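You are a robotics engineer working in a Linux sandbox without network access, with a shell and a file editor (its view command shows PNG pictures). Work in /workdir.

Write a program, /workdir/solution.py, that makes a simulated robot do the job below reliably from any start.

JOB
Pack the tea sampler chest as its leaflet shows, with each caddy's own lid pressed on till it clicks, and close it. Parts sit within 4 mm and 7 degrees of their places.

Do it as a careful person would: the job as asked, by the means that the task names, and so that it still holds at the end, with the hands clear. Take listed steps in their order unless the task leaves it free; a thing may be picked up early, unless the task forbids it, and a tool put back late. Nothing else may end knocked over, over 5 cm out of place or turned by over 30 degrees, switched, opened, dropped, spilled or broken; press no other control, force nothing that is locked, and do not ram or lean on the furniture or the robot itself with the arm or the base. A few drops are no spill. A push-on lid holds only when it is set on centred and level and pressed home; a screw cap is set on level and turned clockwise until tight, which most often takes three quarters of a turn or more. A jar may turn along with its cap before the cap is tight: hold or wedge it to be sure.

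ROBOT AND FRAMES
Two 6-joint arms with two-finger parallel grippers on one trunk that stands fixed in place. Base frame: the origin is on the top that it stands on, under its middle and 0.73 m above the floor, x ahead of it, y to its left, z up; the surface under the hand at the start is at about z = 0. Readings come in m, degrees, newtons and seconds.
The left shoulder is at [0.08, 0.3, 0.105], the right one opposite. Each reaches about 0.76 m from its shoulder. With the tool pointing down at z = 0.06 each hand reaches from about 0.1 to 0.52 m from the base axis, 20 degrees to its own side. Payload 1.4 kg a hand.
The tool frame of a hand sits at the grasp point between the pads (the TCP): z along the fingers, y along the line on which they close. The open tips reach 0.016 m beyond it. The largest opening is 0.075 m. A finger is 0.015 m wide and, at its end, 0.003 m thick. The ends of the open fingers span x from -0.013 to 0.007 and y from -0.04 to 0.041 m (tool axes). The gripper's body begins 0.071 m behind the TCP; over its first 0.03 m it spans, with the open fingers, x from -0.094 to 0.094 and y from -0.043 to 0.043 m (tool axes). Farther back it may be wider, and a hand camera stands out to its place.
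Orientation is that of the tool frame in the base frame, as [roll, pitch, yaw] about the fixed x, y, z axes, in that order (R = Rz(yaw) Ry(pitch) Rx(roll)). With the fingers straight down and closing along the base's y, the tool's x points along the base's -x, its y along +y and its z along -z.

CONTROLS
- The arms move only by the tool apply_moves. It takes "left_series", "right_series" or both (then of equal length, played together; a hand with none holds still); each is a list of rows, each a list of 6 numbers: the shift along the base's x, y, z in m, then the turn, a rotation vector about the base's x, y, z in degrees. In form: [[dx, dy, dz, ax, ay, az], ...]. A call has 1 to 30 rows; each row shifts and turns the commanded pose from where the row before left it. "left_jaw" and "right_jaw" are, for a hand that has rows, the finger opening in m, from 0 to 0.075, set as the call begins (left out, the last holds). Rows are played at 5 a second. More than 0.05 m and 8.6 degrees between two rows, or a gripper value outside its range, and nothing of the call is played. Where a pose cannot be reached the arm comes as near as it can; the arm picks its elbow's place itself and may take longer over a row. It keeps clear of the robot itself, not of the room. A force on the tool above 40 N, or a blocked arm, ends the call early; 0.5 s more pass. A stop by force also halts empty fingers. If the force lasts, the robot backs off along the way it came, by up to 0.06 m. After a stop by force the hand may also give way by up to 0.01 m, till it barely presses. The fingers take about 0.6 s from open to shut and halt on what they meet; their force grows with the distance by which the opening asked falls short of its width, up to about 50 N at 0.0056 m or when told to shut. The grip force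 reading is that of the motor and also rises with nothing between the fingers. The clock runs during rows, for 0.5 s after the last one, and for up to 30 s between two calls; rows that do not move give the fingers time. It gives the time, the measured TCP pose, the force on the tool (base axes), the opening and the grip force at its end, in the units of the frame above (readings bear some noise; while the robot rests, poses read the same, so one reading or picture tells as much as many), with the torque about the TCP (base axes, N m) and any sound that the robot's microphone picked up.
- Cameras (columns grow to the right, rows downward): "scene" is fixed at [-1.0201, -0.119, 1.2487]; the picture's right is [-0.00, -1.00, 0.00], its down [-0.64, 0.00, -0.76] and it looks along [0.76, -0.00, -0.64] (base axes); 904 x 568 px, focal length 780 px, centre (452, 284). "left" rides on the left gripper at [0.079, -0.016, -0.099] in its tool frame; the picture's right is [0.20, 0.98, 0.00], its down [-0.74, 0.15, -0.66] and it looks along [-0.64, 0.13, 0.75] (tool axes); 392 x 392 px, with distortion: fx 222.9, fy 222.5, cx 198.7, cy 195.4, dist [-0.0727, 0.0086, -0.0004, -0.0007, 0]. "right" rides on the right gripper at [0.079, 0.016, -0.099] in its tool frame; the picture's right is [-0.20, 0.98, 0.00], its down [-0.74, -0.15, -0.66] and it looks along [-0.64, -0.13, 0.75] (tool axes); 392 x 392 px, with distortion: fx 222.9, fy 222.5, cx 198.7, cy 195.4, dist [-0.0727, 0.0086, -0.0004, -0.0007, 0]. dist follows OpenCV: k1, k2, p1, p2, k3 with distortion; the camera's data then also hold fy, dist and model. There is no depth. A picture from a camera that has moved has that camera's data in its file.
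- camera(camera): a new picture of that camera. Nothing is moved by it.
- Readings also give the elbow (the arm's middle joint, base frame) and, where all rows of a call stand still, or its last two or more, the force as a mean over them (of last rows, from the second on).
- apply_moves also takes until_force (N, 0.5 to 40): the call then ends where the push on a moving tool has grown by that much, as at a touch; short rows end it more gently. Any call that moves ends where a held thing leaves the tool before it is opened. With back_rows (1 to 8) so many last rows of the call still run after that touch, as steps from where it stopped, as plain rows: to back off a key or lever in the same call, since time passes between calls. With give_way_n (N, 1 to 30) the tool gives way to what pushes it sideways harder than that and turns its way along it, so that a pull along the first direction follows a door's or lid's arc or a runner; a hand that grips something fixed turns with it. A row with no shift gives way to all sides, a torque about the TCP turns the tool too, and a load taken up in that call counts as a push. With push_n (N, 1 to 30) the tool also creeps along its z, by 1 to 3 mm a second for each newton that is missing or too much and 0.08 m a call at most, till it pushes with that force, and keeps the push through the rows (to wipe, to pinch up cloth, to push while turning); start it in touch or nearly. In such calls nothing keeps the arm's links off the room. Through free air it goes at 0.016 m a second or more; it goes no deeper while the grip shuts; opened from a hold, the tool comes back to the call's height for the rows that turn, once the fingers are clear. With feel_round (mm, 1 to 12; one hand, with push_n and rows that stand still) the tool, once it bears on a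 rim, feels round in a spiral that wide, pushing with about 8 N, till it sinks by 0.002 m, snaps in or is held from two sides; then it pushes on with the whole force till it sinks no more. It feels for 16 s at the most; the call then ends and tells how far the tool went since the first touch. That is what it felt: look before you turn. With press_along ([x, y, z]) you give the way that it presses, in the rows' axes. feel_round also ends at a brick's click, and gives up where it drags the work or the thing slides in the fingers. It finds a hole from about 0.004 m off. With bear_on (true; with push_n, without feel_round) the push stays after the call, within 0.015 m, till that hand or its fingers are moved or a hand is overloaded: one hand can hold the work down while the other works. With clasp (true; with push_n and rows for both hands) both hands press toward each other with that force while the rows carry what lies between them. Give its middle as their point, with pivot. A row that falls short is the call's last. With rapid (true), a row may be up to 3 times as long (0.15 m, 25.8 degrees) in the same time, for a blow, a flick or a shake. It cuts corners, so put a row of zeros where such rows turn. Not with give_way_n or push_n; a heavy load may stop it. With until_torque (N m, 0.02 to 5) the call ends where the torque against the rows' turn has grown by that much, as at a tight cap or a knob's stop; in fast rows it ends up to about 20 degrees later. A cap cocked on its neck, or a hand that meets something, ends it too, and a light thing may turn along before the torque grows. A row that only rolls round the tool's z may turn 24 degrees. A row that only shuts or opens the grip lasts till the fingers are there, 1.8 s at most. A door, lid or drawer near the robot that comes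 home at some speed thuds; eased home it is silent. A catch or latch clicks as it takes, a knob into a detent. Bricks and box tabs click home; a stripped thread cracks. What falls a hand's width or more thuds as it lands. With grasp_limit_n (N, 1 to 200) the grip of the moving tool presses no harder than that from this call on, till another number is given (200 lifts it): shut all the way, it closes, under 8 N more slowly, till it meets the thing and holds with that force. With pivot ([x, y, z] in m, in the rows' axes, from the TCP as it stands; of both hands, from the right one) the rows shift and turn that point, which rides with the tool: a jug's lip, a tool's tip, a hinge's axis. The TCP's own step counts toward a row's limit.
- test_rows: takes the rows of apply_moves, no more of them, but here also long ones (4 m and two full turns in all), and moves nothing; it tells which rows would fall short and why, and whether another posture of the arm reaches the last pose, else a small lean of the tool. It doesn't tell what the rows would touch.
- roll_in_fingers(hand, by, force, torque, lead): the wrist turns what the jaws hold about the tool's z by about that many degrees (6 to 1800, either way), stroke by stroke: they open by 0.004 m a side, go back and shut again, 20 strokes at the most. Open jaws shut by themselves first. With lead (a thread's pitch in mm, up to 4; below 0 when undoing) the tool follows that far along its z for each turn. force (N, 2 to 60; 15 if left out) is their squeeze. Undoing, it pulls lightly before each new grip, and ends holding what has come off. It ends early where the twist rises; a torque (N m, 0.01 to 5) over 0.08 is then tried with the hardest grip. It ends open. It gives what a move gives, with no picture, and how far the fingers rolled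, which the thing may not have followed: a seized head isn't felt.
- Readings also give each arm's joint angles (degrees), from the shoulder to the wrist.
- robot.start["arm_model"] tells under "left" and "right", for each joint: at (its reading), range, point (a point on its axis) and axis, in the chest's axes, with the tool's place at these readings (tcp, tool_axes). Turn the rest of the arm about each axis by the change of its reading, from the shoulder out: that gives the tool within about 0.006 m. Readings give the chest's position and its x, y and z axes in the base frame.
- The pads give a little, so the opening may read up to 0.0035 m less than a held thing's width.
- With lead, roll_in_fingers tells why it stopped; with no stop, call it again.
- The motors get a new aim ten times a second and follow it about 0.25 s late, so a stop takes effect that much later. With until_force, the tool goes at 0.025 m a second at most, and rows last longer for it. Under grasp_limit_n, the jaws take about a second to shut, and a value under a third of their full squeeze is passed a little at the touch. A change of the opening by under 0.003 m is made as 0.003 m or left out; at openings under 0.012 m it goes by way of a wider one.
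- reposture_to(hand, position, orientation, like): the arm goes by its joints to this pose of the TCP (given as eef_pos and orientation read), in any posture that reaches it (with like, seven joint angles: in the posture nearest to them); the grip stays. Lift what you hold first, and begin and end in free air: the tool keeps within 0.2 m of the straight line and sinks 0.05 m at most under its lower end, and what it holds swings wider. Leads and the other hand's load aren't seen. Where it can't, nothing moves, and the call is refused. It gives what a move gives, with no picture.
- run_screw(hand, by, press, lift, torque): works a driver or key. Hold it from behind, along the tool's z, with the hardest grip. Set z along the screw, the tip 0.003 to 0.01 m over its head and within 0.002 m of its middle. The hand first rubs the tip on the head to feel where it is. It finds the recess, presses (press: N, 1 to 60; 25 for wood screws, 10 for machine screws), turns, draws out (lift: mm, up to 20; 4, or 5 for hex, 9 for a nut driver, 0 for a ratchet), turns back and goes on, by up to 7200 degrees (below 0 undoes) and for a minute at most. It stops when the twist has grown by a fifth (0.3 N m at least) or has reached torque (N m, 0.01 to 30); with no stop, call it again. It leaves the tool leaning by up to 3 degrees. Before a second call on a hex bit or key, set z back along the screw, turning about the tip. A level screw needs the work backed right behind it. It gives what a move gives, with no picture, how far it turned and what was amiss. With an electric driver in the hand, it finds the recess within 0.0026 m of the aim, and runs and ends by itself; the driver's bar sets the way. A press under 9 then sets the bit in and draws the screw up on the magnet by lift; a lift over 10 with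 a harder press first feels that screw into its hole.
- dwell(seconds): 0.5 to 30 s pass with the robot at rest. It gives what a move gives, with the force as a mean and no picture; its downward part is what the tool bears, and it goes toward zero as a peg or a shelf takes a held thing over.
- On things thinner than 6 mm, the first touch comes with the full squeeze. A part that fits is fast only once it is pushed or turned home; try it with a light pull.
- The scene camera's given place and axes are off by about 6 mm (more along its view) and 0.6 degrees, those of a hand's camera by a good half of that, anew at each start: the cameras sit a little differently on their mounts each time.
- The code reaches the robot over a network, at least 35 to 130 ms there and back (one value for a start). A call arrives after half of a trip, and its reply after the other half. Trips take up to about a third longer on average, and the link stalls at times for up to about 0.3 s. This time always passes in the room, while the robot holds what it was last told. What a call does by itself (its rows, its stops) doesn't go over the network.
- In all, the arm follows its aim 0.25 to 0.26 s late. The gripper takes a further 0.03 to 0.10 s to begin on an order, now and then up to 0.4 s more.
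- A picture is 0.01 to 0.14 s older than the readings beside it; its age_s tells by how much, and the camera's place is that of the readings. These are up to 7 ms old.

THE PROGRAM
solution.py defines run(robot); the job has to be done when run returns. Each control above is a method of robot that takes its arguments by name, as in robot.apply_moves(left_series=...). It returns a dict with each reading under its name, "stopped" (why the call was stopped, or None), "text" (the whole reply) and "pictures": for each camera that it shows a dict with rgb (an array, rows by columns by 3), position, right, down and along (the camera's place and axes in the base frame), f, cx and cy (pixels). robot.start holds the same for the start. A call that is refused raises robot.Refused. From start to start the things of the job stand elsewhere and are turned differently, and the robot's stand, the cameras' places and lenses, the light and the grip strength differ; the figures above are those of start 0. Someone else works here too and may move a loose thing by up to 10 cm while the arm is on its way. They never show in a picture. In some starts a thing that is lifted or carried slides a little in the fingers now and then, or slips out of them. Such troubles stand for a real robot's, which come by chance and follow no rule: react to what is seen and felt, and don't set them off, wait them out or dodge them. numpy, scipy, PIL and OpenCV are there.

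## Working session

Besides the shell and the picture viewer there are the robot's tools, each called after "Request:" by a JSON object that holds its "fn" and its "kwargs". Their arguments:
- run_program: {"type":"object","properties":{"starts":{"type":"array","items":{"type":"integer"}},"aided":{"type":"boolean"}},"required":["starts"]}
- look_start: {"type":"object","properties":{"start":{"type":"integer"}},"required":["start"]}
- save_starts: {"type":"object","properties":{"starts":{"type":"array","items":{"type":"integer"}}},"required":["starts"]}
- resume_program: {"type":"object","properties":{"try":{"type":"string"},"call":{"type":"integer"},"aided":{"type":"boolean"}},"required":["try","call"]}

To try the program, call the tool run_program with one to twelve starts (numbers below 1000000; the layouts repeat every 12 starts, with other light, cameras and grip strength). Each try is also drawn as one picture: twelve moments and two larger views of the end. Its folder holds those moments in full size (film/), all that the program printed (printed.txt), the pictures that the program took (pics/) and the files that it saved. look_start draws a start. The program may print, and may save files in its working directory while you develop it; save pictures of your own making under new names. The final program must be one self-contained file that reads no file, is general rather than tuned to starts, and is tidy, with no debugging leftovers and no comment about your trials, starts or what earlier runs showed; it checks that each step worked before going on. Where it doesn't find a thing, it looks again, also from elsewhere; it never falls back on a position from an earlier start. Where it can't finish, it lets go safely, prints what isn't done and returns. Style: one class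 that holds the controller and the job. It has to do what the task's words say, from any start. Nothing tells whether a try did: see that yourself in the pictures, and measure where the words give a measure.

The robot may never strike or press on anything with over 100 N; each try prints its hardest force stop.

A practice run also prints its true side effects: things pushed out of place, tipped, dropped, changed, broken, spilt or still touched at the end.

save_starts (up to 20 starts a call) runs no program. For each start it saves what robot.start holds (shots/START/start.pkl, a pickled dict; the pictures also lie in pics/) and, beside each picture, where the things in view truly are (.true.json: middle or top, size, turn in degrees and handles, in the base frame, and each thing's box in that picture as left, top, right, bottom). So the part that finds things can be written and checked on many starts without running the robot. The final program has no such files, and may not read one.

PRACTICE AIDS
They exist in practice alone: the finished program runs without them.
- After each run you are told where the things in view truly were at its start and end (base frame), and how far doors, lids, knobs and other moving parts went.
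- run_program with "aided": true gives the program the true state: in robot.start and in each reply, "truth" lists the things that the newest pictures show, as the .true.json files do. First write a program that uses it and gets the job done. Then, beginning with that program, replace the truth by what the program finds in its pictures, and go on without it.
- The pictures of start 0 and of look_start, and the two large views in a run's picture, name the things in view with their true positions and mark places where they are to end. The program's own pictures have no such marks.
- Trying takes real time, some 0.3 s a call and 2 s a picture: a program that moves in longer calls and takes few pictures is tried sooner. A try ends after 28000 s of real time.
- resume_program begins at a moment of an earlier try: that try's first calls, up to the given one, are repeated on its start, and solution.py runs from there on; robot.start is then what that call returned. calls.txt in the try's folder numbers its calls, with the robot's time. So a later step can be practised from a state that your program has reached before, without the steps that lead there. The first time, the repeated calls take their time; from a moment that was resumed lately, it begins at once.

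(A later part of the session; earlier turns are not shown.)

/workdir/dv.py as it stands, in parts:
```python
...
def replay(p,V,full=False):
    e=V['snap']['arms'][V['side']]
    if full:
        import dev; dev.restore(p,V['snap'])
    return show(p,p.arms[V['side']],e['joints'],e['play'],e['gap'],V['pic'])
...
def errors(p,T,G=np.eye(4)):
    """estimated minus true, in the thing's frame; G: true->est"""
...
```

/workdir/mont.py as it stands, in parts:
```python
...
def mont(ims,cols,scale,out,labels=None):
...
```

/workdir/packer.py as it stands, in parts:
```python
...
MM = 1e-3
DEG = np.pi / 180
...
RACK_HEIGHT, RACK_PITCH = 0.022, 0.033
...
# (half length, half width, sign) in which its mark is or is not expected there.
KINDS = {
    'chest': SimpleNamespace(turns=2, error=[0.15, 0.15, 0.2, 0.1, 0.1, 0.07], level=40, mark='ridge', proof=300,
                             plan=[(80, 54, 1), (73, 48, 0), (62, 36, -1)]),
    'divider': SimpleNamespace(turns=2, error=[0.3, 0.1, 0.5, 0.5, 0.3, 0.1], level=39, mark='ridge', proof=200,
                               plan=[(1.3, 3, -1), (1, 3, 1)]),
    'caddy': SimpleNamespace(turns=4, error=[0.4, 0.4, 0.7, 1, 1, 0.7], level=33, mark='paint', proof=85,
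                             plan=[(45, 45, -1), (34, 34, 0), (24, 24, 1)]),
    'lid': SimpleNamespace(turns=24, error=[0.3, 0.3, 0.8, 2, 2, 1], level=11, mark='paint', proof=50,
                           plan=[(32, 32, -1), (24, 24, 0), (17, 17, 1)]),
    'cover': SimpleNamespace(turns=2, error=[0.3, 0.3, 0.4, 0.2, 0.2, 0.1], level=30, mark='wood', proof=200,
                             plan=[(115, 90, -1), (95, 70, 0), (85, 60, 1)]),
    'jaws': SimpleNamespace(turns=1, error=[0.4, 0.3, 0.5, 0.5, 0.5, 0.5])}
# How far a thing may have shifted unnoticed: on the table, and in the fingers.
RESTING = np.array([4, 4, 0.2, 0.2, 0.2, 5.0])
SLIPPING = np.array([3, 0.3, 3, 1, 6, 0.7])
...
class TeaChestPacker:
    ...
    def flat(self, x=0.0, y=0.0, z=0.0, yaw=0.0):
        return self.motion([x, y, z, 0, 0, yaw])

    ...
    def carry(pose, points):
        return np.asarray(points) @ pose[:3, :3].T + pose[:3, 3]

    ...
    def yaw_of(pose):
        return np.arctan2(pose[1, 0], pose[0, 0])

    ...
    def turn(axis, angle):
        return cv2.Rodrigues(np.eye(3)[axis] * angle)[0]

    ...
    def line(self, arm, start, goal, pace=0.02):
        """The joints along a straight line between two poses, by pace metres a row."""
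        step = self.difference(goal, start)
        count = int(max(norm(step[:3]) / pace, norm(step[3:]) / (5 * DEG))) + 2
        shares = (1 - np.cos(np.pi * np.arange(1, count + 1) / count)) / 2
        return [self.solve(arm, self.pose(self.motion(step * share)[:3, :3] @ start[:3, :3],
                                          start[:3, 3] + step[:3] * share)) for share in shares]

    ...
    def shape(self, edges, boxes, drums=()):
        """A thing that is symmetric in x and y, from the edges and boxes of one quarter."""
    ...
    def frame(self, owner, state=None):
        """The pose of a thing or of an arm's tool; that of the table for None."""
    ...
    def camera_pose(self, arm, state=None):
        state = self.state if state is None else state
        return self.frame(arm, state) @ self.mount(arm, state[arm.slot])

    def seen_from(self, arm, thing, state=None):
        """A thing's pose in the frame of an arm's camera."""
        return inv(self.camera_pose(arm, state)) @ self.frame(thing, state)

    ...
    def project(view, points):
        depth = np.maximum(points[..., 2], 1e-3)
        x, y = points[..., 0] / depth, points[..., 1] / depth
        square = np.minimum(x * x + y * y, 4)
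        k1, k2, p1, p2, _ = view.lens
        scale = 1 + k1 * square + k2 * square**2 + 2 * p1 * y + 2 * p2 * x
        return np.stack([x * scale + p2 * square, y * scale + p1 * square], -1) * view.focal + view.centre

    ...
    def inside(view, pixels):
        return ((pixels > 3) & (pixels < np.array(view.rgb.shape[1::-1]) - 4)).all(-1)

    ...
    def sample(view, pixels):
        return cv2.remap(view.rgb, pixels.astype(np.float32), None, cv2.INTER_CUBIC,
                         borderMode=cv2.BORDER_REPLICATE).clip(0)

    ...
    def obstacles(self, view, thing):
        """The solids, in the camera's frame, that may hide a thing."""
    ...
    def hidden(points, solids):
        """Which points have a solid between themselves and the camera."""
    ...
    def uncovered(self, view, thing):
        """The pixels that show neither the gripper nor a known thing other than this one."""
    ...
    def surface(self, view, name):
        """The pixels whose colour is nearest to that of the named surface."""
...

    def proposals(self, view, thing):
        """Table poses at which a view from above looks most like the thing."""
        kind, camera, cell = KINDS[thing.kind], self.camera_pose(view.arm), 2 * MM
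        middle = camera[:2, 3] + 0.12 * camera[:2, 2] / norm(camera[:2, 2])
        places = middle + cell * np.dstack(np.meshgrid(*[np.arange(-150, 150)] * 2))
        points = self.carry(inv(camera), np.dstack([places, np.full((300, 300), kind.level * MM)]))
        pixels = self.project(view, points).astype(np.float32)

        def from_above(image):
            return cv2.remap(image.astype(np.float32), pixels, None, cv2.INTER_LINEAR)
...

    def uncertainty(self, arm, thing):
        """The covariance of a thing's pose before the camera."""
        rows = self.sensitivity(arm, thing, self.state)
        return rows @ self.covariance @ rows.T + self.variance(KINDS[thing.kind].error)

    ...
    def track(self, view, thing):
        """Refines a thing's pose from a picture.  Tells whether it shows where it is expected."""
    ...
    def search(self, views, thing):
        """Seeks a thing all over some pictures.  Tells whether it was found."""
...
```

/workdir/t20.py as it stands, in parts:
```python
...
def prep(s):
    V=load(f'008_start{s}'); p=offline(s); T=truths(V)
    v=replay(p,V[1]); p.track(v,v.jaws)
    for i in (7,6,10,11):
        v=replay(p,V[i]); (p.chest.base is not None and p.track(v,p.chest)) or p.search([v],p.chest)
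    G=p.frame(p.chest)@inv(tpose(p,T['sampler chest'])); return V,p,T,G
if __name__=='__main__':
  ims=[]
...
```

```bash
cd /workdir && python - <<'E'
s=open('packer.py').read()
old=s[s.index("    def proposals(self"):s.index("    def uncertainty(self")]
new='''    def from_above(self, view, image, places, level):
        """What an image of this view shows at places on a level; zero far from the camera."""
        points = self.carry(inv(self.camera_pose(view.arm)), np.dstack([places, np.full(places.shape[:2], level)]))
        pixels = self.project(view, points).astype(np.float32)
        return cv2.remap(image.astype(np.float32), pixels, None, cv2.INTER_LINEAR) * (norm(points, axis=2) < 0.45)

    @staticmethod
    def grid(half, cell):
        return cell * np.dstack(np.meshgrid(*[np.arange(-half, half + 1)] * 2))

    def match(self, mark, plan, yaws, cell):
        """How well a plan fits a map of marks at each place, and at which of the yaws it does best."""
        plan, scores = np.array(plan) * [MM, MM, MM, 1], []
        places = self.grid(int(norm(plan[0, :2]) / cell) + 1, cell)
        for yaw in yaws:
            signs = np.zeros(places.shape[:2])
            for *sizes, middle, sign in plan:
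                signs[(abs(places @ self.turn(2, yaw)[:2, :2] - [0, middle]) < sizes).all(2)] = sign
            template = (signs > 0) / (signs > 0).sum() - (signs < 0) / (signs < 0).sum()
            scores.append(cv2.filter2D(mark, -1, template, borderType=cv2.BORDER_CONSTANT))
        return np.max(scores, 0), np.array(yaws)[np.argmax(scores, 0)]

    def proposals(self, view, thing):
        """Table poses at which a view from above looks most like the thing."""
        kind, camera, cell = KINDS[thing.kind], self.camera_pose(view.arm), 2 * MM
        places = camera[:2, 3] + 0.12 * camera[:2, 2] / norm(camera[:2, 2]) + self.grid(150, cell)
        marked = view.rgb.mean(2) if kind.mark == 'ridge' else self.surface(view, kind.mark or thing.colour)
        mark, shown, paper = (self.from_above(view, image, places, kind.level * MM)
                              for image in (marked, self.uncovered(view, thing), self.surface(view, 'paper')))
        if kind.mark == 'ridge':
            mark = cv2.morphologyEx(np.log(mark + 10), cv2.MORPH_TOPHAT, np.ones((5, 5))).clip(0, 0.25) / 0.25
        mark = np.where(shown > 0.5, mark, 0.3 if kind.mark else 0) * (cv2.blur(paper * shown, (45, 45)) < 0.3)
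        scores, yaws = self.match(cv2.GaussianBlur(mark, (0, 0), 1), kind.plan,
                                  np.arange(-90, 90, 4) * DEG if kind.mark else [0.0], cell)
        found = []
        while len(found) < 4 and scores.max() > 0.12:
            best = np.unravel_index(scores.argmax(), scores.shape)
            found.append(self.flat(*places[best], thing.rest, yaws[best]))
            scores[norm(places - places[best], axis=2) < 0.025] = 0
        if thing.kind == 'caddy':
            return [pose @ self.flat(yaw=turn * DEG) for pose in found for turn in range(0, 90, 18)]
        if thing.kind == 'divider':
            racked = [self.frame(other) for other in self.dividers if other.parent is None and other.base is not None]
            return [pose @ self.flat(y=groove * RACK_PITCH) for pose in racked[:1] + found[:3] for groove in range(-2, 3)]
        return found

'''
s=s.replace(old,new)
old=s[s.index("KINDS = {"):s.index("# How far a thing may have")]
new='''KINDS = {
    'chest': SimpleNamespace(turns=2, error=[0.15, 0.15, 0.2, 0.1, 0.1, 0.07], level=40, mark='ridge', proof=300,
                             plan=[(80, 54, 0, 1), (73, 48, 0, 0), (62, 36, 0, -1)]),
    'divider': SimpleNamespace(turns=2, error=[0.3, 0.1, 0.5, 0.5, 0.3, 0.1], level=39, mark='ridge', proof=200,
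                               plan=[(68, 3, 0, -1), (52, 3, 0, 1)]),
    'caddy': SimpleNamespace(turns=4, error=[0.4, 0.4, 0.7, 1, 1, 0.7], level=33, mark=None, proof=85,
                             plan=[(45, 45, 0, -1), (34, 34, 0, 0), (24, 24, 0, 1)]),
    'lid': SimpleNamespace(turns=24, error=[0.3, 0.3, 0.8, 2, 2, 1], level=11, mark=None, proof=50,
                           plan=[(32, 32, 0, -1), (24, 24, 0, 0), (17, 17, 0, 1)]),
    'cover': SimpleNamespace(turns=2, error=[0.3, 0.3, 0.4, 0.2, 0.2, 0.1], level=30, mark='wood', proof=300,
                             plan=[(115, 90, 0, -1), (95, 70, 0, 0), (85, 60, 0, 1)]),
    'jaws': SimpleNamespace(turns=1, error=[0.4, 0.3, 0.5, 0.5, 0.5, 0.5])}
LEAFLET_PLAN = [(250, 40, 0, -1), (210, 20, 20, 1)]
'''
s=s.replace(old,new)
s+='''
    def find_leaflet(self, views):
        """The pose of the middle of the leaflet's foot, with y to its back; None if it is not seen."""
        cell = 5 * MM
        places, votes = [0.4, 0] + self.grid(110, cell), 0
        for view in views:
            table = self.surface(view, 'table') | self.surface(view, 'shade')
            ballot = (self.surface(view, 'paper') - table * 1.0) * self.uncovered(view, None)
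            votes = votes + self.from_above(view, ballot, places, 0)
        scores, yaws = self.match(votes.clip(-1, 1), LEAFLET_PLAN, np.arange(-180, 0, 2) * DEG, cell)
        best = np.unravel_index(scores.argmax(), scores.shape)
        self.dbg = votes, scores[best]
        return self.flat(*places[best], 0, yaws[best]) if scores[best] > 0.3 else None

    def plate_side(self, views):
        """Positive if the chest's brass plate is on its -y side, as noted; negative if on the other."""
        total = 0
        for view in views:
            pose = self.seen_from(view.arm, self.chest)
            for side in (-1, 1):
                spots = [[(x + dx, side * 59.5, 15) for dx in (-6, 0, 6)] for x in (0, -50, 50)]
                points = self.carry(pose, np.multiply(spots, MM))
                pixels, facing = self.project(view, points), -side * pose[:3, 1] @ points[0, 1] / norm(points[0, 1])
                if (facing > 0.2 and self.inside(view, pixels).all()
                        and not self.hidden(points.reshape(-1, 3), self.obstacles(view, self.chest)).any()):
                    middle, *beside = np.log(self.sample(view, pixels).mean((1, 2)) + 10)
                    self.dbg2.append((side, round(float(facing),2), round(float(middle - np.mean(beside)),2)))
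                    total -= side * facing * (middle - np.mean(beside) - 0.2)
        return total
'''
open('packer.py','w').write(s)
E
cat > t22.py <<'E'
from t20 import *
from multiprocessing import Pool
def one(s):
    V,p,T,G=prep(s); vs=[replay(p,V[i]) for i in range(2,12)]; txt=f'{s} '
    p.dbg2=[]; txt+=f'plate {p.plate_side(vs):.2f} {p.dbg2}\n   '
    for t in p.dividers:
        ok=p.search(vs[1:5],t); txt+=f'{ok} {[max([round(f.evidence) for f in v.fits if f.share>.5]+[0]) for v in vs[1:5]]} '
    E=errors(p,T,G); txt+=str([e[[0,1,5]].round(0).tolist() for k,e in E.items() if 'div' in k])
    L=p.find_leaflet(vs); votes,sc=p.dbg; im=cv2.cvtColor((128+127*votes.clip(-1,1)).astype(np.uint8),cv2.COLOR_GRAY2BGR)
    if L is not None:
        a,b=[tuple(((p.carry(L,[x,0,0])[:2]-[.4,0])/.005+110).astype(int).tolist()) for x in (-.21,.21)]; cv2.line(im,a,b,(0,0,255),1); txt+=f' leaf {L[:2,3]} {p.yaw_of(L)/DEG:.0f} {sc:.2f}'
    return txt,im[::-1].copy()
if __name__=='__main__':
    with Pool(2) as P_: R=P_.map(one,range(12,24))
    for r in R: print(r[0])
    mont([r[1] for r in R],6,1,'v/a.png')
E
OMP_NUM_THREADS=1 python t22.py
```

```text
12 plate -0.06 [(-1, 0.35, 0.13), (-1, 0.34, 0.09)]
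   True [379, 489, 25, 14] True [322, 470, 43, 19] True [322, 407, 34, 33] [[1.0, 0.0, 0.0], [0.0, -0.0, 0.0], [0.0, 0.0, 0.0]] leaf [0.48 0.07] -46 1.28
13 plate 0.00 []
   True [22, 413, 0, 0] True [232, 352, 257, 11] True [222, 351, 283, 33] [[-1.0, 0.0, 0.0], [-2.0, -0.0, 0.0], [-1.0, 0.0, 0.0]] leaf [ 0.49 -0.1 ] -42 1.57
14 plate 0.04 [(-1, 0.6, 0.24), (-1, 0.49, 0.25)]
   True [4, 429, 1, 1] True [234, 381, 8, 21] True [234, 345, 10, 21] [[2.0, -1.0, 1.0], [2.0, -1.0, 1.0], [1.0, -1.0, 1.0]] leaf [ 0.46 -0.05] -44 1.70
15 plate -0.01 [(-1, 0.22, 0.15)]
   True [0, 455, 0, 2] True [216, 426, 0, 3] True [216, 419, 0, 3] [[1.0, -2.0, 1.0], [1.0, -2.0, 1.0], [1.0, -2.0, 1.0]] leaf [ 0.41 -0.03] -44 1.56
16 plate 0.00 []
   True [542, 453, 30, 0] True [400, 494, 69, 0] True [401, 424, 65, 0] [[-1.0, 2.0, -1.0], [-1.0, 1.0, -1.0], [-1.0, 1.0, -1.0]] leaf [ 0.49 -0.03] -46 1.51
17 plate 0.00 []
   True [311, 355, 0, 44] True [265, 361, 90, 15] True [266, 274, 82, 9] [[2.0, 0.0, 1.0], [2.0, -0.0, 1.0], [2.0, -0.0, 1.0]] leaf [ 0.47 -0.12] -44 1.63
18 plate 0.04 [(-1, 0.63, 0.26)]
   True [323, 319, 0, 5] True [340, 393, 115, 52] True [341, 296, 92, 0] [[0.0, 2.0, -1.0], [1.0, 1.0, -1.0], [0.0, 1.0, -1.0]] leaf [ 0.5  -0.03] -46 1.49
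19 plate -0.05 [(-1, 0.5, 0.1)]
   True [0, 451, 26, 17] True [352, 476, 12, 4] True [353, 403, 12, 4] [[3.0, -0.0, 1.0], [4.0, -0.0, 1.0], [3.0, -1.0, 1.0]] leaf [ 0.48 -0.01] -46 1.58
20 plate 0.05 [(-1, 0.6, 0.29)]
   True [0, 325, 0, 0] True [198, 406, 186, 0] True [198, 307, 186, 0] [[2.0, -3.0, 0.0], [3.0, -3.0, 0.0], [2.0, -3.0, 0.0]] leaf [ 0.49 -0.1 ] -42 1.75
21 plate 0.00 []
   True [273, 363, 8, 1] True [352, 392, 37, 17] True [348, 383, 37, 22] [[1.0, -0.0, -0.0], [0.0, -0.0, -0.0], [1.0, -1.0, -0.0]] leaf [ 0.49 -0.04] -46 1.45
22 plate 0.01 [(-1, 0.48, 0.16), (-1, 0.31, 0.3)]
   True [24, 495, 0, 193] True [114, 396, 0, 215] True [89, 366, 0, 185] [[0.0, 1.0, -0.0], [1.0, -0.0, -0.0], [1.0, -0.0, -0.0]] leaf [ 0.4  -0.03] -46 1.69
23 plate 0.00 []
   True [6, 465, 0, 0] True [114, 413, 0, 42] True [114, 394, 0, 42] [[1.0, -1.0, 1.0], [2.0, -2.0, 1.0], [1.0, -2.0, 1.0]] leaf [ 0.49 -0.03] -42 1.60
```

View /workdir/v/a.png

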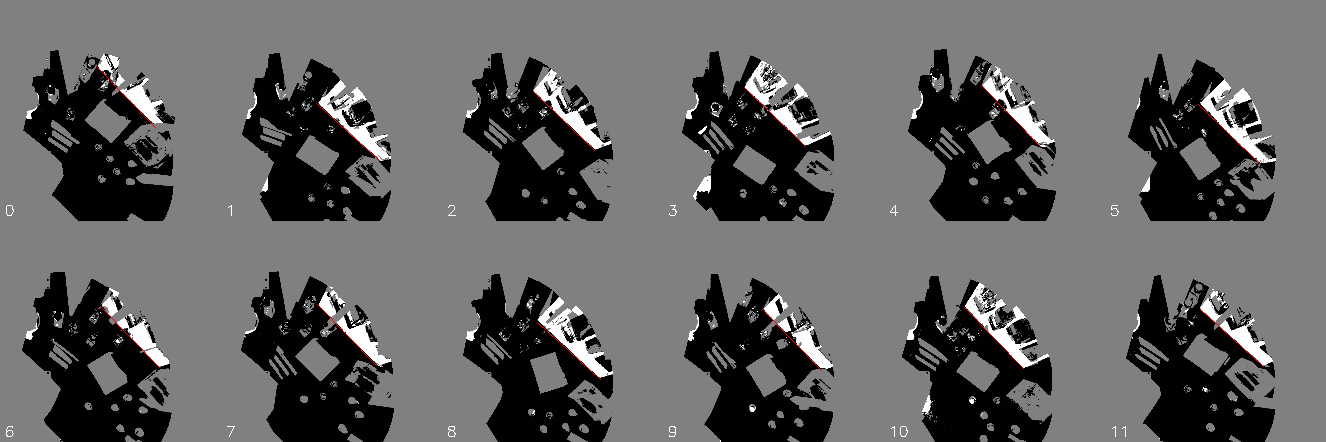

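```bash
cd /workdir && cat > t23.py <<'E'
from t20 import *
ims=[]
for s in (12,14,18,19,20,22,13,16):
    V,p,T,G=prep(s); vs=[replay(p,V[i]) for i in range(1,13)]
    def facing(v):
        pose=p.seen_from(v.arm,p.chest); q=p.carry(pose,[0,-.0595,.015]); return pose[:3,1]@q/norm(q)*p.inside(v,p.project(v,q))
    v=max(vs,key=facing); p.track(v,p.chest); print(s,vs.index(v)+1,round(facing(v),2))
    X,Z=np.meshgrid(np.arange(-90,90,.5),np.arange(45,-5,-.5)); pts=p.carry(p.seen_from(v.arm,p.chest),np.dstack([X,0*X-59.5,Z])*MM)
    r=p.sample(v,p.project(v,pts)); ims.append((255*(r[:,:,::-1]/255).clip(0,1)**.7).astype(np.uint8)); print(r[56:64,170:190].mean((0,1)),r[56:64,60:100].mean((0,1)))
mont(ims,3,1,'v/a.png')
E
python t23.py
```

```text
Traceback (most recent call last):
  File "/workdir/t23.py", line 7, in <module>
    v=max(vs,key=facing); p.track(v,p.chest); print(s,vs.index(v)+1,round(facing(v),2))
                                                      ~~~~~~~~^^^
ValueError: The truth value of an array with more than one element is ambiguous. Use a.any() or a.all()
```

View /workdir/v/a.png

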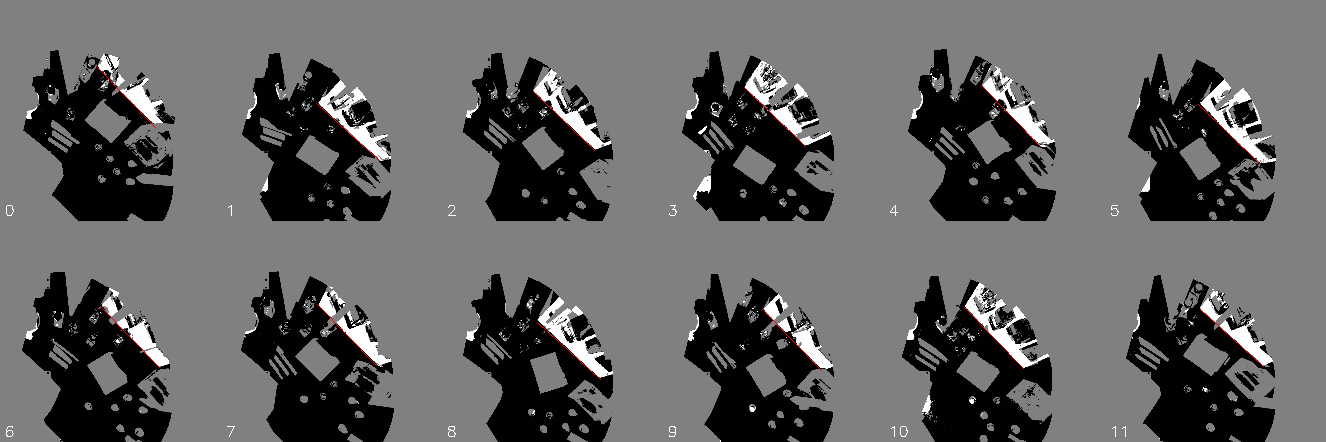

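```bash
cd /workdir && sed -i 's/vs.index(v)+1/[x is v for x in vs].index(True)+1/' t23.py && python t23.py
```

```text
12 3 0.71
[52.36 39.24 29.6 ] [60.49 34.8  19.26]
14 2 0.6
[118.41  78.16  33.14] [81.73 45.47 26.18]
18 2 0.63
[123.79  81.41  32.53] [85.13 46.14 24.53]
19 2 0.62
[82.7  55.8  22.45] [117.86  88.9   60.26]
20 4 0.67
[116.17  82.64  37.31] [75.49 43.6  25.21]
22 2 0.48
[100.55  69.39  28.19] [70.98 38.76 20.35]
13 2 0.41
[103.73  67.84  28.26] [81.45 46.47 26.46]
16 2 0.66
[98.1  63.93 25.14] [140.83 101.7   65.26]
```

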